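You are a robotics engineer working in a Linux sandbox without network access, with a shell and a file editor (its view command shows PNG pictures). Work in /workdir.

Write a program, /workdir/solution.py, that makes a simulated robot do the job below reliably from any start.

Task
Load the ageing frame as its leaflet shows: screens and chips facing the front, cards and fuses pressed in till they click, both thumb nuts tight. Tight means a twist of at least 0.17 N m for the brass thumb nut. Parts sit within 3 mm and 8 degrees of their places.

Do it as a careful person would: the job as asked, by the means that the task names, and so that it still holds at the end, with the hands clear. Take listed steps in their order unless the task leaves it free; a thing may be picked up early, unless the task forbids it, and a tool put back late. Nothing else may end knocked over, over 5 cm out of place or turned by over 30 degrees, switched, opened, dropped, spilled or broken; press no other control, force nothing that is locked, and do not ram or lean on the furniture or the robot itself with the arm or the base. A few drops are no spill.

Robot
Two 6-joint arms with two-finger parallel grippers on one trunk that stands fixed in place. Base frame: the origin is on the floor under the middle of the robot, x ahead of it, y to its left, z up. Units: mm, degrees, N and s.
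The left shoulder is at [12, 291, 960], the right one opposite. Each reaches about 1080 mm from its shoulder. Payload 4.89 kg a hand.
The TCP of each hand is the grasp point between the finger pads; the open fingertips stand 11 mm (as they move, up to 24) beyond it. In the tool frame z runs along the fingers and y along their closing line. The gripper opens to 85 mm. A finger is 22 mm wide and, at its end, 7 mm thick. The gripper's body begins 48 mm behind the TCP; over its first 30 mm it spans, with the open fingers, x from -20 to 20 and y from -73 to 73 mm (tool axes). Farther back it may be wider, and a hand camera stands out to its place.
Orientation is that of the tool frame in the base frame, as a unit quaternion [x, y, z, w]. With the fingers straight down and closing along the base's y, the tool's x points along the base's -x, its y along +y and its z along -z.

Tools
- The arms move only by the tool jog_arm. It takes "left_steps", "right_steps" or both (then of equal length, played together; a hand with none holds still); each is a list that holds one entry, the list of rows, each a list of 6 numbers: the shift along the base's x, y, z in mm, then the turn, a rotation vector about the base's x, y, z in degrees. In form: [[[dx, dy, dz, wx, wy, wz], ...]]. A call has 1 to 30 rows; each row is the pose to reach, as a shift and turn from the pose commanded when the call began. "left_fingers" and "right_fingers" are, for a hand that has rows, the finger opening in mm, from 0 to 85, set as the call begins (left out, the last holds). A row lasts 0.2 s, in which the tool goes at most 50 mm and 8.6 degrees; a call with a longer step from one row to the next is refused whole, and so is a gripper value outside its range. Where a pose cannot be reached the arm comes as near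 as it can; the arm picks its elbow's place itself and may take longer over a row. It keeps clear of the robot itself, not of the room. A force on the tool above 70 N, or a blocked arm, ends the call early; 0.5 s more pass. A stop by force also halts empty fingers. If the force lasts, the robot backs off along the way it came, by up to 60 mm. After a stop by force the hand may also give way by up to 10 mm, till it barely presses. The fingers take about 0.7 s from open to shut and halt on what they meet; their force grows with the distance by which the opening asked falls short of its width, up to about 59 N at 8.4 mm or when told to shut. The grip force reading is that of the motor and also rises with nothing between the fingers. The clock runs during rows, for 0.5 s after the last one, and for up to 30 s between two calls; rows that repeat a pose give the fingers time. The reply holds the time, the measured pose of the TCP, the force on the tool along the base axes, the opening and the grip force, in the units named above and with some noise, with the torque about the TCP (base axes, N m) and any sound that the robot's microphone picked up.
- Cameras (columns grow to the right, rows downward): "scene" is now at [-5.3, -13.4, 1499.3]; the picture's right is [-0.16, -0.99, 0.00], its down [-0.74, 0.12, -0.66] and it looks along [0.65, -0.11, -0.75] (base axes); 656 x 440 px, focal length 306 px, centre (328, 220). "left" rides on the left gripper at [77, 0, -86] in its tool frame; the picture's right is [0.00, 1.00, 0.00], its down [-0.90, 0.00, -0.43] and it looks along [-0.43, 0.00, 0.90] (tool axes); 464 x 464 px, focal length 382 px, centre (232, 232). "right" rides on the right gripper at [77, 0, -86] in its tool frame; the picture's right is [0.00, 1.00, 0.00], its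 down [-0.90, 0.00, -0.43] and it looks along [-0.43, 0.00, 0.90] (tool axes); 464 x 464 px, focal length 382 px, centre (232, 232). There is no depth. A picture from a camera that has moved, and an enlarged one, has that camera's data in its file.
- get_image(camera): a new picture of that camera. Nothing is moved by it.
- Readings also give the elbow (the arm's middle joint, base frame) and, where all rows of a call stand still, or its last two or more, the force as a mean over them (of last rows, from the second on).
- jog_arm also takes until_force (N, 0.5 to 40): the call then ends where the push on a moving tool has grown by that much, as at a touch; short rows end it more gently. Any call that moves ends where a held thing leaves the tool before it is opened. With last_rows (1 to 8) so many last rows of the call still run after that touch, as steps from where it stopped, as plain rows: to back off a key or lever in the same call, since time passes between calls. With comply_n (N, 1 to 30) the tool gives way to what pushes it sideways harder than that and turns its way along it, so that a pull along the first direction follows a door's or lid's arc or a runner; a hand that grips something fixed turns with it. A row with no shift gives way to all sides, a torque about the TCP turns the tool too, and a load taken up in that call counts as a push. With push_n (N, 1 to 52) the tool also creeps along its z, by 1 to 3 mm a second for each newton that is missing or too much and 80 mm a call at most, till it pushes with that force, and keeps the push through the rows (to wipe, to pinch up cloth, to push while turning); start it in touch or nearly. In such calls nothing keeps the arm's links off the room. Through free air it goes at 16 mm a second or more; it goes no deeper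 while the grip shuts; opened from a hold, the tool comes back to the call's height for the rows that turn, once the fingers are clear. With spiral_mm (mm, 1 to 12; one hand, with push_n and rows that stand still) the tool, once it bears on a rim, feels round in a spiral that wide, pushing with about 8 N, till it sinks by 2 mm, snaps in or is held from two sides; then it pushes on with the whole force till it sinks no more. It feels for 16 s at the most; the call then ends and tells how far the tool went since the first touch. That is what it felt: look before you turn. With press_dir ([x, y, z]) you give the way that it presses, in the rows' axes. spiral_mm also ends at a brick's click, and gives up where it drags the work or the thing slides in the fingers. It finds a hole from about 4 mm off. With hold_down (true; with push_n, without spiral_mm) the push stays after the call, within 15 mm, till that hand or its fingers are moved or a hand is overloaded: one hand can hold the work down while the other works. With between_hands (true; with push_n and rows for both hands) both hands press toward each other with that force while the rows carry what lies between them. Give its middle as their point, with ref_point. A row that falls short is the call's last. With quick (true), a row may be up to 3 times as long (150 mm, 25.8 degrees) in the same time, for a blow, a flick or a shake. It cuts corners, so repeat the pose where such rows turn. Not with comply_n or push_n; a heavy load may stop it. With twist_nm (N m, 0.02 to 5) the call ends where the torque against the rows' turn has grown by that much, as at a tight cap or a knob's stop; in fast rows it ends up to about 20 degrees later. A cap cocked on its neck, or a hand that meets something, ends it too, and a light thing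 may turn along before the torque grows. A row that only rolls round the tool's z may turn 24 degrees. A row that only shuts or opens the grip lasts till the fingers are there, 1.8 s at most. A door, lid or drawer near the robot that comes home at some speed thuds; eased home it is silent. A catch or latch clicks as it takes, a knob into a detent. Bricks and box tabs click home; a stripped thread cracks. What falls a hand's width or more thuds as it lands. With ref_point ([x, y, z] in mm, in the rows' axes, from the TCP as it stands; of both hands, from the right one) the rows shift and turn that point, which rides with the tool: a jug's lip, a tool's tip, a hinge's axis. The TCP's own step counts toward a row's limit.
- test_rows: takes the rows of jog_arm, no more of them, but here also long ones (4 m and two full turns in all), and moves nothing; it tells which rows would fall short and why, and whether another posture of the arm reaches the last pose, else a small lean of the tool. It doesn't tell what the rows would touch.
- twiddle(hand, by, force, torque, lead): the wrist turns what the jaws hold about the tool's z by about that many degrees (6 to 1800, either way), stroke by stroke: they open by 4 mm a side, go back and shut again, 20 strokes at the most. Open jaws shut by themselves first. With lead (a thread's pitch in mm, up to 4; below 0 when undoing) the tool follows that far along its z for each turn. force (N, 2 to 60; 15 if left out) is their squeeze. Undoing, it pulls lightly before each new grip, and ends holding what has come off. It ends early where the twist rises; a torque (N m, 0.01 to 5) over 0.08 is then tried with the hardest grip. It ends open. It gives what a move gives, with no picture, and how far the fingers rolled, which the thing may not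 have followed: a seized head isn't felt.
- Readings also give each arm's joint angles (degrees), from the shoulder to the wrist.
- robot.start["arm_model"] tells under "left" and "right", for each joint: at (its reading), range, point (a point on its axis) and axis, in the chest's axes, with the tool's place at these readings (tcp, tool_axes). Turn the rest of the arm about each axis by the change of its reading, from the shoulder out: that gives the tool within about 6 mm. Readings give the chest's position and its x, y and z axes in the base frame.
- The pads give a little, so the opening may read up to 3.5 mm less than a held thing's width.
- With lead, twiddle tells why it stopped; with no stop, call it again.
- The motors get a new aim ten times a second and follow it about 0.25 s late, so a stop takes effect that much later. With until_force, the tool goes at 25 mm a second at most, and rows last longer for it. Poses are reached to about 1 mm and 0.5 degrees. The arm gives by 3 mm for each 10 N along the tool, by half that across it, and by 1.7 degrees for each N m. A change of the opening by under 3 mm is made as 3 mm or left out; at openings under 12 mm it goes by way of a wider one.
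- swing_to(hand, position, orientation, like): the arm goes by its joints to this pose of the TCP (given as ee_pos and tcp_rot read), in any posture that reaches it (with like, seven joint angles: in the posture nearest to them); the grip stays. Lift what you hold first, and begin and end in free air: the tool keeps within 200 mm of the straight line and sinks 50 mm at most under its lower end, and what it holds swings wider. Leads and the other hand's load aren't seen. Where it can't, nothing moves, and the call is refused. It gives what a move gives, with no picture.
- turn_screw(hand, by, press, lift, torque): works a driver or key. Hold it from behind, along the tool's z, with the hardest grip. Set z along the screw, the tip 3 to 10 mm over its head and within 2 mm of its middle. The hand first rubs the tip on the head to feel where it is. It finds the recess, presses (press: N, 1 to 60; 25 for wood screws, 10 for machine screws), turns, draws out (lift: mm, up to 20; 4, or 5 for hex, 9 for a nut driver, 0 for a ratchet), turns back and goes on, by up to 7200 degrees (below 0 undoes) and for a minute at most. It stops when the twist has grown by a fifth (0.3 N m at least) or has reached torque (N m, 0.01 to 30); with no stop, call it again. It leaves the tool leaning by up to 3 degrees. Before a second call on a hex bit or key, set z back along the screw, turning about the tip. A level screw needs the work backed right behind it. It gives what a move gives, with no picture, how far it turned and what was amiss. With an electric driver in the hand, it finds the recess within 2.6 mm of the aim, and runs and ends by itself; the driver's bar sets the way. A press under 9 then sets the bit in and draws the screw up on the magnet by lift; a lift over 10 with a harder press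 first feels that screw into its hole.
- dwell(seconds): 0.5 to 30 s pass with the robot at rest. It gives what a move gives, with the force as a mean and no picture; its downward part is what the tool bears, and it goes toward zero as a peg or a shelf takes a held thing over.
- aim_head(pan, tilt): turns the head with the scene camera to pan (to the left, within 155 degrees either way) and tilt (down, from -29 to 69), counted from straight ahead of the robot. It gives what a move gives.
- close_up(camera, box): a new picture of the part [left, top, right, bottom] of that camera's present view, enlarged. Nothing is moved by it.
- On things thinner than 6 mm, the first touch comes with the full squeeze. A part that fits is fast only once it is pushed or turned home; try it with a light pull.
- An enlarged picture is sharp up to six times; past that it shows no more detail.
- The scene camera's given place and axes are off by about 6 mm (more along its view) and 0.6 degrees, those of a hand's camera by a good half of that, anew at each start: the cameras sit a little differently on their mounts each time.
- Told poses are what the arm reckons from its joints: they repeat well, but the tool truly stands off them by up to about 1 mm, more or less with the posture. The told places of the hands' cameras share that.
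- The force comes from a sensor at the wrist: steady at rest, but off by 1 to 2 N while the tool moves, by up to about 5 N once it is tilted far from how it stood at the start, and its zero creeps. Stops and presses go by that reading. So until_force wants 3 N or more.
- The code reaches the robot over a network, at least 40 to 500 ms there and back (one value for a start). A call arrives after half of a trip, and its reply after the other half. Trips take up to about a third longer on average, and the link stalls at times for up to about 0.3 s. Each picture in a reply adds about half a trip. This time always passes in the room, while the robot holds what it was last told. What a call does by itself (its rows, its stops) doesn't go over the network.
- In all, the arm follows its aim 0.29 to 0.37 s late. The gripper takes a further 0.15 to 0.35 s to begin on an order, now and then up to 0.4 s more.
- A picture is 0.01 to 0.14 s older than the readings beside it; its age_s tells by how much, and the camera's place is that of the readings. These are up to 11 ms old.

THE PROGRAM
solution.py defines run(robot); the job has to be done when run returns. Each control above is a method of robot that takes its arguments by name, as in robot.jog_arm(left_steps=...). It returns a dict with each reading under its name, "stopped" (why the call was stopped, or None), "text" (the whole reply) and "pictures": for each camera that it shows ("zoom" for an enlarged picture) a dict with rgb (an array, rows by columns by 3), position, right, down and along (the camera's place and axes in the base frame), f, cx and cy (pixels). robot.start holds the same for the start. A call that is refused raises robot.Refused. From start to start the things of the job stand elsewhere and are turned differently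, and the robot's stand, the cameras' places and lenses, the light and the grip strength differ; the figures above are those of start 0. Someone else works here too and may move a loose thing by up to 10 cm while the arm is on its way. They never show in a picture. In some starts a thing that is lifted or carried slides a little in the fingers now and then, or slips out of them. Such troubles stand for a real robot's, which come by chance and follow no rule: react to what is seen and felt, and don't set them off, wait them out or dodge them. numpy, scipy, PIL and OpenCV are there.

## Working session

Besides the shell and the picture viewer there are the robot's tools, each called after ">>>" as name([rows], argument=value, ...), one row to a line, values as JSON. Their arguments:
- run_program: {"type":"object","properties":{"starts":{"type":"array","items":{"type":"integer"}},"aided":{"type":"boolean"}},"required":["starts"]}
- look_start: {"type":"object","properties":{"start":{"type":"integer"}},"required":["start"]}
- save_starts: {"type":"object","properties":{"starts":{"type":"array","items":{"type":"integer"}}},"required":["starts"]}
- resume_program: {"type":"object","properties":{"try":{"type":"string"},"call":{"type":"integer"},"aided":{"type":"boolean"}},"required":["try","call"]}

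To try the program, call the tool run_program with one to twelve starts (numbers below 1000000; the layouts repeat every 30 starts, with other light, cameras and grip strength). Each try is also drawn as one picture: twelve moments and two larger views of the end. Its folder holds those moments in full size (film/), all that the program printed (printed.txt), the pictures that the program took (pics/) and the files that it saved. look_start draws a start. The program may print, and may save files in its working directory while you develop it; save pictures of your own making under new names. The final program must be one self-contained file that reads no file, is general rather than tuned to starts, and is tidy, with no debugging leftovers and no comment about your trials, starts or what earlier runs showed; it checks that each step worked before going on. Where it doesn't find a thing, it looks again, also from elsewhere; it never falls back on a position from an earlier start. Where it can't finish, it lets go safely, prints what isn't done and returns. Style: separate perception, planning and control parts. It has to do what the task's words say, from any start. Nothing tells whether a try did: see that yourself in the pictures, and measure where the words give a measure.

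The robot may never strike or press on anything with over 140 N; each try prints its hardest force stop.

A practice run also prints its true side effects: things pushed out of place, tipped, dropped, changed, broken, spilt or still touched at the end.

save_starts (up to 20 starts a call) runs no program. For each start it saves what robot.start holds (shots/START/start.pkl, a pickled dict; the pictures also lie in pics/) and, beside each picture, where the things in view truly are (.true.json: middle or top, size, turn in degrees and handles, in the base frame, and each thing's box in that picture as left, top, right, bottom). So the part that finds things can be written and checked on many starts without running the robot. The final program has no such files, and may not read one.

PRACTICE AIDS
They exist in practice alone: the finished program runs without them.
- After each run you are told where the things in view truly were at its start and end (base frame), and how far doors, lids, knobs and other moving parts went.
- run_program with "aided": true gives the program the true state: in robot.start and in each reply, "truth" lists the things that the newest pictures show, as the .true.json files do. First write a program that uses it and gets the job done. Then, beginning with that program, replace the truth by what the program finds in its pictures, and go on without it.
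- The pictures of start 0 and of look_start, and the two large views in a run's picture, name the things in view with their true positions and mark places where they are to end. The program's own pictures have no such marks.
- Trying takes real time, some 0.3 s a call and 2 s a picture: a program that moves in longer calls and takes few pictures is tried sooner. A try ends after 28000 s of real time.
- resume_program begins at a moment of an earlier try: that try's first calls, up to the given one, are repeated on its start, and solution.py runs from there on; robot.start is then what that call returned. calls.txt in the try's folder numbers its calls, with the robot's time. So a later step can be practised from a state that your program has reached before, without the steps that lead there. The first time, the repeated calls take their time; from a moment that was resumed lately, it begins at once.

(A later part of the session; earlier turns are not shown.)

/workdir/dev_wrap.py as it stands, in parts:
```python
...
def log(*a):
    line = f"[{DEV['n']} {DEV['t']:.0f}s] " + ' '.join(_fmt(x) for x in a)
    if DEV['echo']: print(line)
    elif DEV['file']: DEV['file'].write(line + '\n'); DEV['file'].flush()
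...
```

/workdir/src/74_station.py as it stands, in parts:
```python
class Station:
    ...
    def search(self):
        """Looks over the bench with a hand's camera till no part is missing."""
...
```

```bash
cd /workdir && cat > tmp/s2.py <<'EOF'
import glob,re,sys,numpy as np
def arr(s): return np.array([float(x) for x in re.findall(r'-?\d+\.?\d*(?:e-?\d+)?',s)])
for d in sorted(sum((glob.glob('runs/'+a) for a in sys.argv[1:]),[])):
    cur=None; att=[]
    lines=open(d+'/log.txt').read().splitlines()
    for i,l in enumerate(lines):
        m=re.search(r'MOVE (fuse \d) seat (\w+) (\([^)]*\)|\S+)',l)
        if m: cur=(m[1],m[2][0],m[3]); continue
        if 'MOVE' in l: cur=None
        if not cur: continue
        if '] in hand' in l: ih=arr(l.split('in hand')[1].split(']')[0]); tr=l.split('truth')[1][:40]
        if '] frame as seen' in l: fs=arr(l.split('seen')[1].split(']')[0])
        if '] above' in l: a=dict(cur=cur,above=arr(l.split('above')[1]),ih=ih,fs=fs,tr=tr,push=[],snap=False); att.append(a)
        if '] contact' in l: a['contact']=arr(l.split('contact')[1])
        if re.search(r'\] push \d',l): a['push'].append(arr(l.split('push')[1]))
        if 'snap' in l and att: att[-1]['snap']=True
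        if '] eased' in l: a['eased']=arr(l.split('eased')[1])
    for a in att:
        k=int(a['cur'][0][-1]); seat=np.array([(-31.8,12.2,56.2,100.2)[k-1],23.2,0])
        f=lambda v:' '.join(f'{x:5.2f}' for x in v)
        if 'contact' not in a: continue
        print(d[5:].replace('start',''),k,a['cur'][1],a['cur'][2][:26].replace(' ',''),'S' if a['snap'] else '-','ih',f(a['ih'][[0,2,4]]),'fs',f(a['fs'][:2]),'| ab',f((a['above'][:3]-seat)[:2]),'| c',f(a['contact'][:3]-seat),'|',' ; '.join(f((p[1:4]-seat)[[0,2]]) for p in a['push']))
EOF
python3 tmp/s2.py '021_*' '024_*' | cut -c1-200
```

```text
021_11 1 r ((0,0,14) S ih -0.01 -0.01 -0.00 fs -0.05  0.20 | ab -0.31 -0.10 | c -0.31  0.19  7.31 | -0.17  6.21 ;  0.54  4.11 ;  0.17  0.41
021_11 2 r ((0,0,14) S ih -0.01 -0.02 -0.01 fs -0.03  0.18 | ab  0.18  0.36 | c  0.04  0.22  7.01 |  0.55  5.91 ;  0.55  3.91 ;  0.61  0.41
021_12 1 r ((0,0,14) S ih  0.43  0.37 -0.14 fs -0.02 -0.11 | ab -0.45 -0.23 | c -0.17  0.34  7.02 | -0.17  5.92 ;  0.04  3.62 ;  0.31  0.42
021_12 2 r ((0,0,14) S ih  0.08  0.05  0.01 fs  0.00  0.13 | ab  0.10  0.39 | c  0.24  0.11  6.84 |  0.17  6.04 ;  0.59  3.34 ;  0.52  0.74
021_12 3 r ((0,0,14) S ih -0.08 -0.06 -0.01 fs -0.02 -0.01 | ab  0.05  0.41 | c  0.12  0.06  6.95 |  0.47  5.75 ;  0.47  0.85
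021_12 4 r ((0,0,14) S ih  0.47  0.31 -0.09 fs -0.01  0.17 | ab -0.17 -0.01 | c -0.31 -0.01  6.58 |  0.12  5.38 ;  0.46  2.68 ;  0.27  0.08
021_14 1 r ((0,0,14) S ih -0.08 -0.06 -0.01 fs  0.00  0.19 | ab  0.66  0.17 | c  0.40 -0.07  7.15 |  0.68  5.95 ;  0.69  5.05 ;  0.01  4.25
021_14 2 r ((0,0,14) - ih -0.31 -0.63  0.17 fs -0.01  0.18 | ab  0.21  0.08 | c  0.42  0.01  7.62 |  0.56  6.62 ;  0.63  5.73 ;  0.51  5.43
021_14 2 r ((0,0,14) - ih  0.10  0.07  0.01 fs  0.00  0.24 | ab  0.02  0.58 | c  0.02  0.01  7.35 |  0.09  6.45 ;  0.30  5.15 ;  0.29  5.05
021_14 2 r ((0,0,14) - ih -0.10 -0.07 -0.01 fs -0.01  0.04 | ab  0.79 -0.40 | c  1.00 -0.18  7.52 |  1.08  6.42 ;  1.20  6.12 ;  0.95  5.92
021_14 2 r ((0,0,14) S ih  0.01  0.01  0.01 fs  0.00  0.30 | ab -1.11  0.57 | c -0.53  0.04  7.61 | -0.52  6.31 ; -0.34  4.31 ; -0.19  0.51
021_14 3 r ((0,0,14) - ih -0.04 -0.03 -0.00 fs -0.01  0.09 | ab  0.04  0.13 | c  0.39 -0.22  7.22 |  0.56  6.12 ;  0.41  4.72 ;  0.34  4.42
021_14 3 r ((0,0,14) S ih  0.08  0.05  0.01 fs  0.00  0.09 | ab  0.21  0.30 | c  0.79 -0.23  6.96 |  0.37  5.96 ;  0.36  4.56 ;  0.22  4.16
021_14 4 r ((0,0,14) S ih -0.06 -0.04 -0.01 fs -0.01  0.17 | ab -0.38 -0.05 | c -0.50 -0.30  6.84 | -0.01  5.64 ;  0.12  3.04 ;  0.25  0.54
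021_15 1 r ((0,0,14) S ih  0.08  0.06  0.01 fs -0.01 -0.08 | ab  0.13 -0.14 | c  0.03  0.14  6.64 |  0.19  5.94 ;  0.19  3.64 ;  0.46  0.64
021_15 2 r ((0,0,14) S ih  0.13  0.09  0.03 fs -0.02  0.10 | ab -0.34 -0.19 | c -0.34  0.24  6.50 | -0.19  5.40 ;  0.46  0.61
021_15 3 r ((0,0,14) S ih  0.06  0.04  0.01 fs -0.01 -0.06 | ab  0.16  0.23 | c  0.44  0.23  6.26 |  0.44  5.16 ;  0.41  0.66
021_16 1 r ((0,0,14) - ih  0.00 -0.00 -0.00 fs  0.00 -0.31 | ab  0.77  0.28 | c  0.99 -0.21  7.60 |  0.84  6.00 ;  0.97  5.00 ;  0.95  5.00
021_16 1 r ((0,0,14) S ih  0.09  0.06  0.01 fs -0.01 -0.11 | ab -0.87 -0.05 | c -0.52 -0.41  7.45 | -0.38  5.85 ; -0.39  4.95 ;  0.26  1.85
021_16 2 r ((0,0,14) S ih  0.04  0.02 -0.00 fs  0.00 -0.16 | ab  0.29  0.16 | c  0.43 -0.55  8.28 |  0.22  5.78 ;  0.35  2.98 ;  0.52  0.48
021_16 3 r ((0,0,14) - ih  0.13  0.09  0.02 fs  0.00 -0.47 | ab  0.23  0.32 | c  0.37 -0.67  8.00 |  0.45  6.20 ;  0.57  4.80 ;  0.51  4.71
021_16 3 r ((0,0,14) - ih -0.01 -0.02 -0.01 fs  0.00 -0.36 | ab  0.35  0.49 | c  0.45 -0.59  7.82 |  0.36  6.22 ;  0.51  4.82 ;  0.49  4.72
021_16 3 r ((0,0,14) - ih -0.04 -0.04 -0.01 fs  0.01 -0.38 | ab  1.02  0.23 | c  1.30 -0.48  7.66 |  1.27  6.26 ;  1.40  5.76 ;  1.18  5.66
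021_16 3 r ((0,0,14) S ih -0.04 -0.03 -0.01 fs  0.00 -0.30 | ab -0.62  0.14 | c -0.52 -0.56  7.49 | -0.24  6.29 ;  0.04  4.29 ;  0.17  0.39
021_16 4 r ((0,0,14) S ih  0.15  0.11  0.02 fs -0.02 -0.25 | ab -0.02 -0.44 | c  0.35 -0.57  8.09 |  0.50  6.89 ;  0.51  6.89 ; -0.26  2.39
021_17 1 r ((0,0,14) S ih -0.02 -0.02 -0.01 fs -0.07 -0.19 | ab -0.14 -0.28 | c -0.35  0.07  6.21 | -0.18  5.41 ;  0.37  0.41
021_17 2 r ((0,0,14) S ih -0.17 -0.12 -0.03 fs -0.03 -0.42 | ab -0.34 -0.55 | c -0.06 -0.27  6.42 |  0.01  5.52 ;  0.24  3.32 ;  0.44  0.12
021_17 3 r ((0,0,14) S ih  0.03  0.01  0.00 fs -0.03 -0.21 | ab  0.04 -0.45 | c  0.11  0.04  7.08 |  0.19  5.88 ;  0.07  3.58 ;  0.38  0.09
021_17 4 r ((0,0,14) S ih -0.14 -0.11 -0.03 fs -0.03 -0.16 | ab  0.33 -0.41 | c  0.19 -0.12  7.00 |  0.62  5.80 ;  0.62  4.90 ;  0.32  0.70
021_3 1 r ((0,0,14) S ih  0.02  0.01 -0.00 fs  0.00 -0.13 | ab  0.55  0.15 | c  0.41  0.01  6.09 |  0.62  5.39 ;  0.69  4.39 ;  0.82 -1.41
021_3 2 r ((0,0,14) S ih  0.06  0.04  0.01 fs -0.03 -0.08 | ab -0.87 -0.43 | c -0.31  0.14  6.15 | -0.31  4.75 ;  0.38  0.45
021_3 3 r ((0,0,14) S ih  0.10  0.07  0.02 fs -0.01 -0.18 | ab -0.72 -0.16 | c -0.86  0.12  6.90 | -0.29  5.40 ; -0.16  1.00
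021_5 1 r ((0,0,14) S ih  0.09  0.06  0.01 fs -0.01 -0.16 | ab -0.79 -0.29 | c -0.30  0.06  6.53 | -0.01  5.53 ;  0.04  0.23
021_5 2 r ((0,0,14) - ih -0.02 -0.03 -0.01 fs  0.00  0.01 | ab  0.49 -0.09 | c  0.62  0.29  6.82 |  0.55  5.62 ;  0.63  4.73 ;  0.55  4.63
021_5 2 r ((0,0,14) - ih  0.01 -0.01 -0.01 fs -0.03  0.13 | ab  0.13  0.35 | c  0.34  0.13  6.83 |  0.70  5.53 ;  0.92  4.63 ;  0.82  4.63
021_5 2 r ((0,0,14) - ih  0.07  0.04  0.01 fs -0.01  0.03 | ab  1.46 -0.02 | c  1.46  0.26  6.69 |  1.54  5.79 ;  1.46  5.69 ;  1.26  5.39
021_5 2 r ((0,0,14) S ih  0.01 -0.00 -0.00 fs  0.00  0.06 | ab -0.89 -0.04 | c -0.97 -0.01  6.79 | -0.75  5.59 ; -0.23  4.69 ;  0.18 -0.41
021_5 3 r ((0,0,14) - ih  0.13  0.09  0.02 fs  0.00  0.04 | ab  0.85 -0.17 | c  0.71  0.12  7.40 |  1.13  6.40 ;  1.01  4.90 ;  1.01  4.90
021_5 3 r ((0,0,14) S ih  0.11  0.08  0.02 fs -0.02 -0.05 | ab -0.28 -0.57 | c  0.01  0.14  7.13 |  0.08  6.03 ;  0.07  4.52 ;  0.72  0.32
021_5 4 r ((0,0,14) - ih -0.06 -0.05 -0.01 fs -0.03  0.06 | ab  0.29  0.21 | c  0.67  0.22  6.40 |  0.78  5.20 ;  0.71  5.20 ;  0.40  4.80
021_5 4 r ((0,0,14) - ih  0.03  0.01  0.00 fs -0.01  0.12 | ab  0.25 -0.02 | c  0.39  0.26  6.19 |  0.39  5.29 ;  0.46  5.09 ;  0.24  4.79
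021_5 4 r ((0,0,14) - ih -0.07 -0.06 -0.01 fs -0.01 -0.04 | ab  0.59 -0.04 | c  0.66  0.17  6.25 |  0.86  5.35 ;  0.79  5.35 ;  0.75  5.25
021_5 4 r ((0,0,14) S ih -0.14 -0.10 -0.02 fs  0.00  0.11 | ab -0.78  0.30 | c -0.71  0.23  6.46 | -0.50  5.26 ;  0.35  0.86
021_6 1 r ((0,0,14) S ih  0.02  0.00 -0.01 fs  0.00 -0.34 | ab -0.05 -0.28 | c  0.16 -0.21  6.59 |  0.23  5.59 ;  0.66  0.59
021_6 2 r ((0,0,14) S ih -0.01 -0.01 -0.01 fs  0.00 -0.34 | ab  0.13  0.03 | c  0.49 -0.32  7.20 |  0.35  5.70 ;  0.70  3.40 ;  0.63  0.40
021_6 3 r ((0,0,14) - ih  0.00 -0.00 -0.00 fs -0.02 -0.40 | ab  0.16 -0.19 | c  0.45 -0.33  7.49 |  0.33  6.29 ;  0.61  5.09 ;  0.68  4.99
021_6 3 r ((0,0,14) S ih -0.11 -0.08 -0.02 fs  0.01 -0.43 | ab -0.02 -0.10 | c  0.05 -0.31  7.18 | -0.10  6.38 ;  0.36  4.48 ;  0.63  0.37
021_6 4 r ((0,0,14) S ih  0.09  0.06  0.01 fs -0.01 -0.33 | ab -0.14 -0.48 | c  0.00 -0.48  6.78 |  0.07  5.68 ;  0.21  0.78
021_7 1 r ((0,0,14) S ih -0.11 -0.66 -0.16 fs  0.02 -0.35 | ab -0.12 -0.01 | c  0.18 -0.21  6.96 |  0.18  5.66 ;  0.78  0.86
021_7 2 r ((0,0,14) S ih -0.04 -0.04 -0.01 fs  0.01  0.04 | ab -0.18  0.05 | c -0.09 -0.36  6.94 |  0.27  5.74 ;  0.55  3.54 ;  0.81  0.64
021_7 3 r ((0,0,14) S ih -0.09 -0.06 -0.02 fs  0.01 -0.05 | ab -0.24 -0.21 | c -0.10 -0.35  7.60 | -0.08  6.60 ;  0.35  4.50 ;  0.62  1.00
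021_7 4 r ((0,0,14) - ih  0.01  0.01 -0.00 fs  0.02 -0.07 | ab  0.76 -0.42 | c  0.72 -0.08  7.91 |  0.79  6.51 ;  0.86  6.01 ;  0.84  6.01
021_7 4 r ((0,0,14) - ih  0.14  0.10  0.02 fs  0.00  0.12 | ab  0.20  0.22 | c  0.27  0.00  7.51 |  0.20  6.51 ;  0.35  5.41 ;  0.24  5.41
021_7 4 r ((0,0,14) - ih  0.09  0.07  0.01 fs  0.00  0.11 | ab  1.25 -0.30 | c  1.32 -0.23  7.94 |  1.39  6.34 ;  1.39  6.34 ;  1.39  6.24
021_7 4 r ((0,0,14) S ih -0.02 -0.02 -0.01 fs  0.00 -0.11 | ab -0.99  0.24 | c -1.41  0.42  8.86 | -0.99  6.56 ; -0.99  6.06 ;  0.07  0.36
021_8 1 r ((0,0,14) S ih  0.10  0.07  0.02 fs -0.01  0.08 | ab  0.07 -1.06 | c  0.21 -0.07  6.63 |  0.21  5.63 ;  0.21  4.93 ;  0.25 -0.07
021_8 2 r ((0,0,14) - ih  0.38  0.53 -0.03 fs -0.02 -0.08 | ab  0.09  0.18 | c  0.23 -0.11  7.07 |  0.30  5.97 ;  0.58  4.86 ;  0.56  4.76
021_8 2 r ((0,0,14) - ih -0.02 -0.02 -0.01 fs -0.03  0.04 | ab  0.10 -0.01 | c  0.24  0.13  6.88 |  0.31  5.68 ;  0.47  4.98 ;  0.47  4.88
021_8 2 r ((0,0,14) - ih  0.01 -0.01 -0.01 fs -0.07  0.01 | ab  0.81  0.18 | c  0.78  0.10  6.99 |  0.99  5.79 ;  0.99  5.49 ;  1.00  5.39
021_8 2 r ((0,0,14) S ih  0.00 -0.00 -0.00 fs -0.02  0.02 | ab -0.90  0.24 | c -0.41  0.17  6.99 | -0.33  5.49 ; -0.33  3.89 ;  0.07  0.19
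021_8 3 r ((0,0,14) S ih  0.16  0.11  0.03 fs -0.04 -0.17 | ab -0.24 -0.59 | c  0.33 -0.03  6.38 |  0.40  5.58 ;  0.62  4.98 ;  0.47  0.78
024_11 3 r ((0,0,14) - ih -0.05 -0.04 -0.01 fs -0.01 -0.00 | ab  0.54 -0.02 | c  0.82  0.12  7.14 |  1.31  6.14 ;  1.24  5.44 ;  1.17  5.44
024_11 3 r ((0,0,14) S ih  0.02  0.01 -0.00 fs -0.03  0.37 | ab -0.20  0.19 | c -0.20  0.33  7.13 | -0.05  6.13 ;  0.40  4.03 ;  0.59  0.43
024_11 4 r ((0,0,14) - ih  0.02  0.01 -0.01 fs -0.01  0.25 | ab -0.11 -0.21 | c  0.18  0.22  7.10 |  0.32  6.20 ;  0.70  5.10 ;  0.68  5.09
024_11 4 r ((0,0,14) - ih  0.08  0.05  0.01 fs -0.03  0.05 | ab  0.18  0.10 | c  0.25  0.02  7.15 |  0.32  5.95 ;  0.75  4.94 ;  0.70  4.94
024_11 4 r ((0,0,14) - ih  0.10  0.07  0.01 fs -0.02  0.14 | ab  0.89  0.62 | c  0.89  0.20  7.17 |  1.11  5.97 ;  1.25  5.47 ;  1.18  5.47
024_11 4 r ((0,0,14) S ih -0.06 -0.04 -0.02 fs -0.01  0.23 | ab -0.85  0.17 | c -0.85  0.17  7.32 | -0.63  6.22 ; -0.01  3.62 ;  0.44  0.11
```

```bash
cd /workdir && cat > tmp/s3.py <<'EOF'
import glob,re,sys,numpy as np
def arr(s): return np.array([float(x) for x in re.findall(r'-?\d+\.?\d*(?:e-?\d+)?',s)])
R=np.array([[.7071,-.7071,0],[.7071,.7071,0],[0,0,1]])
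for d in sorted(sum((glob.glob('runs/'+a) for a in sys.argv[1:]),[])):
    cur=None; att=[]
    lines=open(d+'/log.txt').read().splitlines()
    for i,l in enumerate(lines):
        m=re.search(r'MOVE (fuse \d) seat (\w+) (.*?\)\)|\S+)',l)
        if m: cur=(m[1],m[2][0],m[3]); continue
        if 'MOVE' in l: cur=None
        if not cur: continue
        if '> jog_arm' in l:
            F=R@arr(l.split(' F ')[1].split(']')[0]); M=R@arr(l.split(' M ')[1].split(']')[0])
        if '] above' in l: a=dict(cur=cur,above=arr(l.split('above')[1]),push=[],snap=False,F0=F,M0=M); att.append(a)
        if '] contact' in l: a['contact']=arr(l.split('contact')[1])
        if re.search(r'\] push \d',l): a['push'].append((arr(l.split('push')[1]),F-a['F0'],M-a['M0']))
        if 'snap' in l and att: att[-1]['snap']=True
    for a in att:
        k=int(a['cur'][0][-1]); seat=np.array([(-31.8,12.2,56.2,100.2)[k-1],23.2,0])
        f=lambda v:' '.join(f'{x:5.1f}' for x in v)
        if 'contact' not in a: continue
        print(d[5:].replace('start',''),k,a['cur'][2][:26].replace(' ',''),'S' if a['snap'] else '-','c',f(a['contact'][:1]-seat[0]),'|',' ; '.join(f((p[1:4]-seat)[[0,2]])+' r'+f(p[5:6])+' F'+f(F) for p,F,M in a['push'][1:]))
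EOF
python3 tmp/s3.py '021_start1[46]' '021_start[578]' | cut -c1-200; cat src/52_grips.py
```

```text
021_14 1 ((0, S c   0.4 |   0.7   5.0 r  0.0 F -0.4  -0.2   1.2 ;   0.0   4.2 r  0.1 F -1.3  -0.7   2.8
021_14 2 ((0, - c   0.4 |   0.6   5.7 r -0.5 F -2.0  -2.4   2.8 ;   0.5   5.4 r -0.5 F -3.3  -2.9   3.9
021_14 2 ((0, - c   0.0 |   0.3   5.2 r -0.0 F -0.4  -1.2   3.3 ;   0.3   5.0 r -0.0 F -2.4  -2.5   4.2
021_14 2 ((0, - c   1.0 |   1.2   6.1 r -0.2 F -1.4  -1.1   3.3 ;   1.0   5.9 r -0.1 F -3.3  -2.5   4.0
021_14 2 ((0, S c  -0.5 |  -0.3   4.3 r -0.1 F  0.1   0.1   0.3 ;  -0.2   0.5 r -0.1 F -0.5  -1.2   3.5
021_14 3 ((0, - c   0.4 |   0.4   4.7 r -0.0 F -1.0  -0.6   3.2 ;   0.3   4.4 r -0.0 F -1.3  -0.7   3.5
021_14 3 ((0, S c   0.8 |   0.4   4.6 r -0.3 F -1.0  -1.6   3.2 ;   0.2   4.2 r -0.3 F -1.1  -1.4   3.2
021_14 4 ((0, S c  -0.5 |   0.1   3.0 r  0.1 F  0.4  -0.6   0.8 ;   0.2   0.5 r -0.0 F  0.6  -1.0   1.9
021_16 1 ((0, - c   1.0 |   1.0   5.0 r  0.1 F -0.1  -0.9   3.1 ;   0.9   5.0 r -0.1 F  0.6  -0.7   2.8
021_16 1 ((0, S c  -0.5 |  -0.4   5.0 r -0.0 F  0.1  -1.3   3.7 ;   0.3   1.9 r -0.2 F  2.1  -0.3  -2.5
021_16 2 ((0, S c   0.4 |   0.4   3.0 r -0.2 F  0.3   0.1  -0.2 ;   0.5   0.5 r -0.2 F -2.8  -3.6   4.1
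021_16 3 ((0, - c   0.4 |   0.6   4.8 r -0.1 F -2.5  -3.4   3.4 ;   0.5   4.7 r -0.4 F -2.5  -3.7   3.4
021_16 3 ((0, - c   0.4 |   0.5   4.8 r -0.1 F -1.8  -2.8   2.8 ;   0.5   4.7 r -0.3 F -1.5  -2.8   2.1
021_16 3 ((0, - c   1.3 |   1.4   5.8 r -0.1 F -1.8  -2.3   3.9 ;   1.2   5.7 r -0.2 F -2.6  -3.2   4.8
021_16 3 ((0, S c  -0.5 |   0.0   4.3 r  0.1 F -0.1  -0.7   0.2 ;   0.2   0.4 r  0.2 F  0.4  -1.8   2.8
021_16 4 ((0, S c   0.3 |   0.5   6.9 r  0.6 F -2.6  -2.8   3.3 ;  -0.3   2.4 r  0.7 F -2.3  -3.0  -3.9
021_5 1 ((0, S c  -0.3 |   0.0   0.2 r -0.1 F  0.3   0.6  -4.3
021_5 2 ((0, - c   0.6 |   0.6   4.7 r -0.5 F  0.0   0.0   0.7 ;   0.6   4.6 r -0.6 F -0.5  -0.5   2.9
021_5 2 ((0, - c   0.3 |   0.9   4.6 r -0.1 F  1.1  -0.6   0.4 ;   0.8   4.6 r -0.1 F  0.1  -0.7   3.2
021_5 2 ((0, - c   1.5 |   1.5   5.7 r -0.2 F -0.3  -1.1   3.5 ;   1.3   5.4 r -0.5 F  0.1  -0.4   2.5
021_5 2 ((0, S c  -1.0 |  -0.2   4.7 r  0.0 F -0.4  -0.6   1.5 ;   0.2  -0.4 r -0.1 F  1.6   2.0  -6.8
021_5 3 ((0, - c   0.7 |   1.0   4.9 r -0.5 F  0.1   0.0   1.3 ;   1.0   4.9 r -0.5 F -1.1  -0.6   3.9
021_5 3 ((0, S c   0.0 |   0.1   4.5 r  0.0 F  0.5   0.6   0.4 ;   0.7   0.3 r -0.2 F  0.4   0.4  -3.2
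021_5 4 ((0, - c   0.7 |   0.7   5.2 r -0.1 F -0.2  -0.4   2.8 ;   0.4   4.8 r -0.1 F  0.1  -0.1   2.4
021_5 4 ((0, - c   0.4 |   0.5   5.1 r -0.2 F -1.2  -0.9   3.3 ;   0.2   4.8 r -0.3 F -1.1  -0.9   3.4
021_5 4 ((0, - c   0.7 |   0.8   5.3 r -0.4 F -1.1  -1.1   3.2 ;   0.8   5.2 r -0.1 F -1.3  -1.5   3.5
021_5 4 ((0, S c  -0.7 |   0.3   0.9 r  0.1 F -0.2  -0.9   2.1
021_7 1 ((0, S c   0.2 |   0.8   0.9 r -0.2 F  0.4  -0.4   0.5
021_7 2 ((0, S c  -0.1 |   0.6   3.5 r -0.7 F -0.5  -0.6   1.7 ;   0.8   0.6 r -0.5 F  0.5  -0.8   3.6
021_7 3 ((0, S c  -0.1 |   0.3   4.5 r -0.2 F -0.1  -1.1   1.4 ;   0.6   1.0 r -0.3 F -1.3  -1.7   4.6
021_7 4 ((0, - c   0.7 |   0.9   6.0 r -0.3 F  0.1  -1.1   3.0 ;   0.8   6.0 r -0.5 F -0.1  -1.2   3.2
021_7 4 ((0, - c   0.3 |   0.3   5.4 r  0.0 F -2.0  -0.8   4.3 ;   0.2   5.4 r  0.2 F -1.2  -1.3   5.2
021_7 4 ((0, - c   1.3 |   1.4   6.3 r  0.1 F -0.5  -0.8   4.0 ;   1.4   6.2 r -0.0 F  0.6  -1.1   2.9
021_7 4 ((0, S c  -1.4 |  -1.0   6.1 r -0.3 F -0.6  -0.6   3.2 ;   0.1   0.4 r  0.0 F  0.7  -3.0   3.7
021_8 1 ((0, S c   0.2 |   0.2   4.9 r  0.1 F  0.1  -0.6   2.6 ;   0.2  -0.1 r  0.0 F -1.1  -1.1   3.8
021_8 2 ((0, - c   0.2 |   0.6   4.9 r  0.0 F -0.8  -1.3   1.0 ;   0.6   4.8 r -0.2 F -0.4  -1.3   2.3
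021_8 2 ((0, - c   0.2 |   0.5   5.0 r -0.1 F -0.5  -1.2   1.9 ;   0.5   4.9 r -0.1 F -0.4  -1.5   4.2
021_8 2 ((0, - c   0.8 |   1.0   5.5 r  0.2 F  0.9  -0.8   2.0 ;   1.0   5.4 r -0.1 F -0.1  -0.7   1.9
021_8 2 ((0, S c  -0.4 |  -0.3   3.9 r -0.1 F  0.1   0.0  -0.8 ;   0.1   0.2 r -0.3 F -0.6  -1.6   4.0
021_8 3 ((0, S c   0.3 |   0.6   5.0 r -0.2 F  0.2  -0.8   2.6 ;   0.5   0.8 r -0.1 F -1.6  -2.7   4.7
class Grip:
    """A way to hold a part: pose is the tool's pose in the part's frame.

    The fingers close on point, along the part's y when spin is 0, and reach past it by bite. A lean
    above 0 raises the camera's side; aside moves the pads toward the camera. play is the room at each pad
    before the fingers close. With by_touch, the fingertips feel for the surface that the part lies on.
    """

    def __init__(self, point, spin, lean, bite, width, play=5.0, cost=0.0, aside=0.0, by_touch=False):
        self.pose = (shift(*point) @ turn(Z * spin) @ turn(Y * lean) @ FINGERS_DOWN
                     @ shift(aside, 0, bite - tip_reach(width)))
        self.width, self.opening, self.cost, self.by_touch = width, width + 2 * play, cost, by_touch
        self.least_width = max(width / 2, width - 3)
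        self.label = (tuple(point), spin, lean, play)  #dev


class Pinch:
    """A makeshift grip that only serves to lift a part out of a tight spot. The part may turn in it."""

    by_touch, least_width = True, 3.0

    def __init__(self, pose, width, opening, cost):
        self.pose, self.width, self.opening, self.cost = pose, width, opening, cost
        self.label = ('pinch', width, opening, cost)  #dev


FACES, EDGES = (0, 180), (90, -90)
LEANS = (0, 10, -10, 20, -20, 28, -28, 35, -35, 42, -42)


def flat_grips(width, depth, height, leans, play, cost):
    """Grips by the edges of a part that lies on a face: the fingertips reach down to depth below its middle plane.

    At a lean of 90 the tool stands square on the face; otherwise a corner of each pad holds the part, at height.
    Below 45 the same grip can then hold the part upright.
    """
    grips = []
    for spin, lean in itertools.product(EDGES, leans):
        under = -depth * np.sign(spin) * np.sign(lean)
        aside = 0.0 if abs(lean) == 90 else -11.0 * np.sign(lean) * np.sign(90 - abs(lean))
        grips.append(Grip((0, under, height), spin, lean, 0, width, play, cost, aside, True))
    return grips


def card_grips(width):
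    return ([Grip((0, 0, 39), spin, lean, 8, 8, 4.5) for spin in FACES for lean in LEANS]
            + [Grip((0, 0, 28), spin, lean, 9, width, 4, 3.0) for spin in EDGES for lean in LEANS])


GRIPS = {
    PATTERN_CARD: card_grips(52.0),
    DRIVER_CARD: card_grips(34.0),
    FUSE: ([Grip((0, 0, 14), spin, lean, 4.5 - abs(lean) / 9, 5, 4) for spin in FACES for lean in LEANS[:5]]
           + [Grip((0, 0, 14), spin, lean, 4.5 - abs(lean) / 9, 19, 3, 1.0) for spin in EDGES for lean in LEANS[:7]]
           + flat_grips(19, 1.8, 14.5, (-35, -40), 3, 0.0)
           + flat_grips(19, 1.8, 13, (90, -90), 3, 0.0)
           + flat_grips(19, 1.8, 13, (-50, -60, 60, -75, 75, 105, -105, 120, -120, 135), 3, 0.5)),
    BAR: [Grip((x, 0, 1), spin, 0, 0, 16, 5, abs(x) / 20) for spin in FACES for x in (0, 30, -30, 60, -60)],
    NUT: [Grip((0, 0, 4.5), spin, 0, 0, 23, 5) for spin in range(0, 360, 30)],
    CRADLE: ([Grip((x, 0, 9), spin, lean, 6.5 - abs(lean) / 6, 20, 4, abs(x) / 20)
              for spin in FACES for x in (0, -25) for lean in LEANS[:7]]
             + [Grip((40, -6.25, 42), spin, lean, 8, 14, 4, 4.0) for spin in EDGES for lean in LEANS[:7]]
             + [Grip((40, -6.25, 42), spin, lean, 8, 7.5, 5, 6.0) for spin in FACES for lean in LEANS[:7]]),
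    DISPLAY: [Grip((2, 0, 38), spin, lean, 8, 2.3, 5.5, spin / 60) for spin in FACES for lean in LEANS[:7]],
}


def squeeze(points):
    """How the pads would close on a part, which is given as points from the middle of the fingertips, in the tool's axes.

    Gives the risk that it escapes, the middle and the width of what they hold, and the opening that it needs; or None.
    """
    held, rims, passed = (points[(abs(points[:, 0]) < 11 - inset) & (points[:, 2] < -inset)] for inset in (1.8, 0, -1.5))
    if len(held) < 0.03 * len(points):
        return None
    low, high = held[:, 1].min(), held[:, 1].max()
    first, second = held[held[:, 1] < low + 0.6][:, ::2], held[held[:, 1] > high - 0.6][:, ::2]
    skew = np.linalg.norm(first[:, None] - second, axis=2).min() / max(high - low, 1.0)
    wedge = (np.ptp(rims[:, 1]) - (high - low)) / 1.8
    if skew > 0.5 or wedge > 1.0 or high - low < 4:
        return None
    middle = (low + high) / 2
    risk = 10 * skew + 4 * wedge + 4 / np.sqrt(min(len(first), len(second))) + 3 * (1 - len(held) / len(points))
    return risk, middle, np.ptp(rims[:, 1]), 2 * (np.abs(passed[:, 1] - middle).max() + 2.5)


def pinches(thing, floor, obstacles):
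    """Makeshift grips on a small part that lies on or near a floor: the safest for each attitude of the tool."""
    body = np.concatenate([box(*(np.linspace(low, high, int(high - low) + 2) for low, high in zip(solid.min(0), solid.max(0))))
                           for solid in thing.kind.bulk])
    body = carry(thing.pose, body)
    near = [solid for solid in obstacles if clearance([solid], thing.solids(), 45.0) < 45.0]
    found = []
    for yaw, lean, roll in itertools.product(range(0, 180, 10), (0, 25, -25, 42, -42), (0, 12, -12)):
        lowest = 11 * np.sin(np.radians(abs(lean))) + 20 * np.sin(np.radians(abs(roll)))
        attitude, holds = turn(Y * lean) @ turn(X * roll) @ FINGERS_DOWN, []
        for aside, height in itertools.product(np.arange(-14, 15, 1.5), np.arange(0.5, 6, 1.0)):
            tips = placed((*thing.middle[:2], floor), yaw) @ shift(aside, 0, lowest + height) @ attitude
            hold = squeeze(carry(inverse(tips), body))
            if hold:
                risk, middle, width, opening = hold
                holds.append((risk + (height + abs(lean) / 3 + abs(roll) / 2) / 10,
                              tips @ shift(0, middle, -tip_reach(width)), width, opening))
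        for risk, tool, width, opening in sorted(holds, key=lambda hold: hold[0]):
            fingers = finger_solids(width) + finger_solids(opening)
            if all(clearance(carried(raised(tool, rise), fingers), near, 2.0) > 0.3 + rise for rise in (0.9, 0.0)):
                found += [Pinch(inverse(thing.pose) @ tool @ turn(Z * spin), width, opening, risk) for spin in FACES]
                break
    return sorted(found, key=lambda pinch: pinch.cost)


def hover_pose(tool, distance=55.0):
    """Pose short of a grip, from which the hand's camera has the part in its middle."""
    return tool @ shift(z=-distance)


def viewpoint(chain, camera_seat, point, yaw, lean, distance):
    """Pose of a tool whose camera looks at a point from a distance. It leans toward the arm's shoulder."""
    outward = np.radians(chain.bearing(point))
    attitude = turn(np.array([np.sin(outward), -np.cos(outward), 0]) * lean) @ turn(Z * yaw) @ FINGERS_DOWN
    return shift(*point) @ attitude @ shift(*-carry(camera_seat, Z * distance))


def over(tool, height):
    """Pose from which the open fingers come down on a grip: above it, in the plane of the pads."""
    upward = Z - tool[:3, 1] * tool[2, 1]
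    return shift(*upward * height / length(upward)) @ tool
```

```bash
cd /workdir && cat > tmp/s4.py <<'EOF'
import glob,re,sys,numpy as np
def arr(s): return np.array([float(x) for x in re.findall(r'-?\d+\.?\d*(?:e-?\d+)?',s)])
for d in sorted(sum((glob.glob('runs/'+a) for a in sys.argv[1:]),[])):
    seq=[];out=[]
    for l in open(d+'/log.txt'):
        if '] settle' in l: seq.append(arr(l.split('settle')[1]))
        elif '> jog' not in l and seq: out.append(seq); seq=[]
    n=np.array([len(s) for s in out]); last=np.array([s[-1] for s in out]); first=np.array([s[0] for s in out])
    np.set_printoptions(precision=2,suppress=True)
    print(d[5:],len(out),np.bincount(n)[1:],'first mean',first.mean(0)[:3],'sd',first.std(0)[:3],'last sd',last.std(0))
EOF
python3 tmp/s4.py '021_*'; grep -n -B12 -A3 'above' runs/021_start16/log.txt | grep -A16 'fuse\|in hand' | sed -n 100,135p | cut -c1-220
```

```text
021_start11 20 [ 3  1 16] first mean [-0.09 -0.03 -0.2 ] sd [0.38 0.35 0.35] last sd [0.38 0.33 0.4  0.18 0.17 0.19]
021_start12 40 [12  5 23] first mean [-0.    0.05 -0.14] sd [0.34 0.4  0.38] last sd [0.3  0.25 0.42 0.14 0.14 0.2 ]
021_start14 48 [12 12 24] first mean [ 0.02 -0.07 -0.08] sd [0.29 0.32 0.36] last sd [0.27 0.25 0.36 0.15 0.16 0.15]
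021_start15 16 [ 3  3 10] first mean [ 0.02  0.15 -0.03] sd [0.34 0.27 0.39] last sd [0.35 0.31 0.27 0.17 0.15 0.16]
021_start16 47 [11  8 28] first mean [-0.06 -0.06 -0.07] sd [0.41 0.37 0.35] last sd [0.36 0.27 0.35 0.17 0.16 0.17]
021_start17 40 [16  9 15] first mean [-0.04 -0.01 -0.21] sd [0.27 0.23 0.39] last sd [0.31 0.21 0.41 0.14 0.15 0.17]
021_start2 22 [ 5  3 14] first mean [ 0.01 -0.17 -0.16] sd [0.32 0.35 0.29] last sd [0.24 0.37 0.4  0.14 0.16 0.19]
021_start3 27 [ 5  1 21] first mean [-0.03 -0.03 -0.13] sd [0.42 0.37 0.29] last sd [0.4  0.31 0.41 0.13 0.18 0.12]
021_start5 49 [13  3 33] first mean [-0.07 -0.06 -0.23] sd [0.35 0.33 0.33] last sd [0.26 0.26 0.35 0.19 0.21 0.16]
021_start6 45 [11  7 27] first mean [-0.03 -0.06 -0.16] sd [0.39 0.46 0.35] last sd [0.33 0.22 0.41 0.16 0.22 0.22]
021_start7 51 [13 10 28] first mean [-0.11 -0.07 -0.24] sd [0.37 0.31 0.3 ] last sd [0.25 0.34 0.4  0.17 0.21 0.16]
021_start8 26 [ 8  3 15] first mean [-0.12  0.04 -0.22] sd [0.26 0.26 0.28] last sd [0.39 0.34 0.36 0.14 0.15 0.18]
283-[162 322s]   > jog_arm r 3 {} [714.7 -40.8 816.8] F [-0.3 -0.2  0.1] M [ 0.02 -0.04 -0.01] w 5.20 g 59.50 
284-[162 322s] settle [-0.68  0.36  0.25 -0.08 -0.06 -0.18]
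285-[163 323s]   > jog_arm r 3 {} [713.3 -39.8 817.1] F [-0.4  0.5  0.1] M [-0.06 -0.05  0.  ] w 5.20 g 58.70 
286-[163 323s] settle [ 0.72 -0.64 -0.05  0.11  0.11 -0.03]
287:[163 323s] above [-32.67  23.15  15.05  -0.    -0.16   0.03]
288-[164 324s]   > jog_arm r 2 {until_force:4} [713.  -40.  811.9] F [-0.1  0.1  0. ] M [-0.01  0.01  0.  ] w 5.20 g 59.20 
289-[165 326s]   > jog_arm r 13 {until_force:4} [713.3 -40.3 809.5] F [-0.4 -0.8  0.4] M [ 0.07 -0.05  0.  ] w 5.20 g 59.60 stopped in row 5 (right hand): touch
290-[165 326s] contact [-32.32  22.79   7.45  -0.    -0.16   0.03]
--
324-[188 374s]   > jog_arm r 6 {until_force:4} [ 811.5 -271.1  783.9] F [-0.8 -0.1  0.6] M [ 0.01 -0.11  0.02] w 13.20 g 0.00 
325-[189 375s]   > jog_arm r 6 {until_force:4} [ 811.6 -270.9  778.2] F [-0.2 -0.1 -0.1] M [ 0.02 -0.03  0.02] w 13.20 g 0.10 
326-[190 377s]   > jog_arm r 1 {right_fingers:0.00} [ 811.6 -270.9  778.2] F [-0.4  0.   0.2] M [-0.01 -0.04  0.01] w 5.20 g 58.70 
327-[190 377s] take 0.08 5.20 [ 0.04 -0.16  0.08] [-0.11  0.04 -0.16]
--
332-[194 382s] in hand [ 0.04  0.    0.02 -0.01 -0.    0.   -0.    0.    0.    0.  ] 1.00 18.00 truth (([0.1 0.1 0.8], 0, 0, (784.00, 803.00)))
333-[194 382s] frame as seen [ 0.   -0.16  0.  ] 0.56 48.00
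334-[195 386s]   > jog_arm r 3 {} [745.3 -71.5 816.2] F [-0.7 -0.4  0.2] M [ 0.06 -0.11 -0.01] w 5.20 g 59.20 
335-[195 386s] settle [-0.27  0.09  0.32  0.01  0.08  0.08]
336:[195 386s] above [12.49 23.36 14.68  0.05 -0.06 -0.08]
337-[196 387s]   > jog_arm r 2 {until_force:4} [745.3 -71.3 811.6] F [-0.5 -0.4  0.3] M [ 0.05 -0.09  0.  ] w 5.20 g 59.00 
338-[197 388s]   > jog_arm r 13 {until_force:4} [744.9 -72.1 809.8] F [-1.  -0.5  0. ] M [-0.05 -0.06  0.  ] w 5.20 g 58.80 stopped in row 4 (right hand): touch
339-[197 388s] contact [12.63 22.65  8.28  0.05 -0.06 -0.08]
--
366-[215 420s]   > jog_arm r 5 {} [ 835.2 -246.8  791.9] F [-0.7  0.4  0. ] M [-0.07 -0.1  -0.02] w 5.20 g 58.80 
367-[216 423s]   > jog_arm r 11 {} [ 776.2 -102.1  815.6] F [-0.4 -0.3  0.6] M [ 0.04 -0.05  0.01] w 5.20 g 58.20 
368-[218 423s]   as taken [ 0.13  0.    0.09 -0.01  0.02  0.   -0.    0.02  0.    0.  ] 1.00 18.00 7.39
369-[218 423s]   slid [ 0.44  0.    0.17 -0.01 -0.22  0.   -0.    0.    0.    0.  ] 1.00 18.00 10.61
370-[218 423s] in hand [ 0.13  0.    0.09 -0.01  0.02  0.   -0.    0.02  0.    0.  ] 1.00 18.00 truth (([-0.5 -0.2  0.7], 1, 0, (783.00, 803.00)))
371-[218 423s] frame as seen [ 0.   -0.47  0.01] 0.50 44.00
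372-[219 426s]   > jog_arm r 3 {} [ 775.6 -102.6  816. ] F [-0.9 -0.5  0.4] M [ 0.08 -0.13  0.  ] w 5.20 g 59.60 
373-[219 426s] settle [ 0.38  0.29 -0.1   0.13  0.05  0.07]
374-[220 428s]   > jog_arm r 3 {} [ 775.7 -102.1  816. ] F [-0.4 -0.7  0.3] M [ 0.11 -0.07  0.  ] w 5.20 g 59.00 
375-[220 428s] settle [ 0.28 -0.21 -0.1   0.15 -0.2  -0.03]
376-[221 429s]   > jog_arm r 3 {} [ 776.4 -102.2  816. ] F [-0.6 -0.5  0.1] M [ 0.07 -0.09 -0.01] w 5.20 g 59.10 
377-[221 429s] settle [-0.42 -0.11 -0.1   0.09 -0.05 -0.18]
378:[221 429s] above [56.43 23.52 15.1  -0.1  -0.02  0.18]
```

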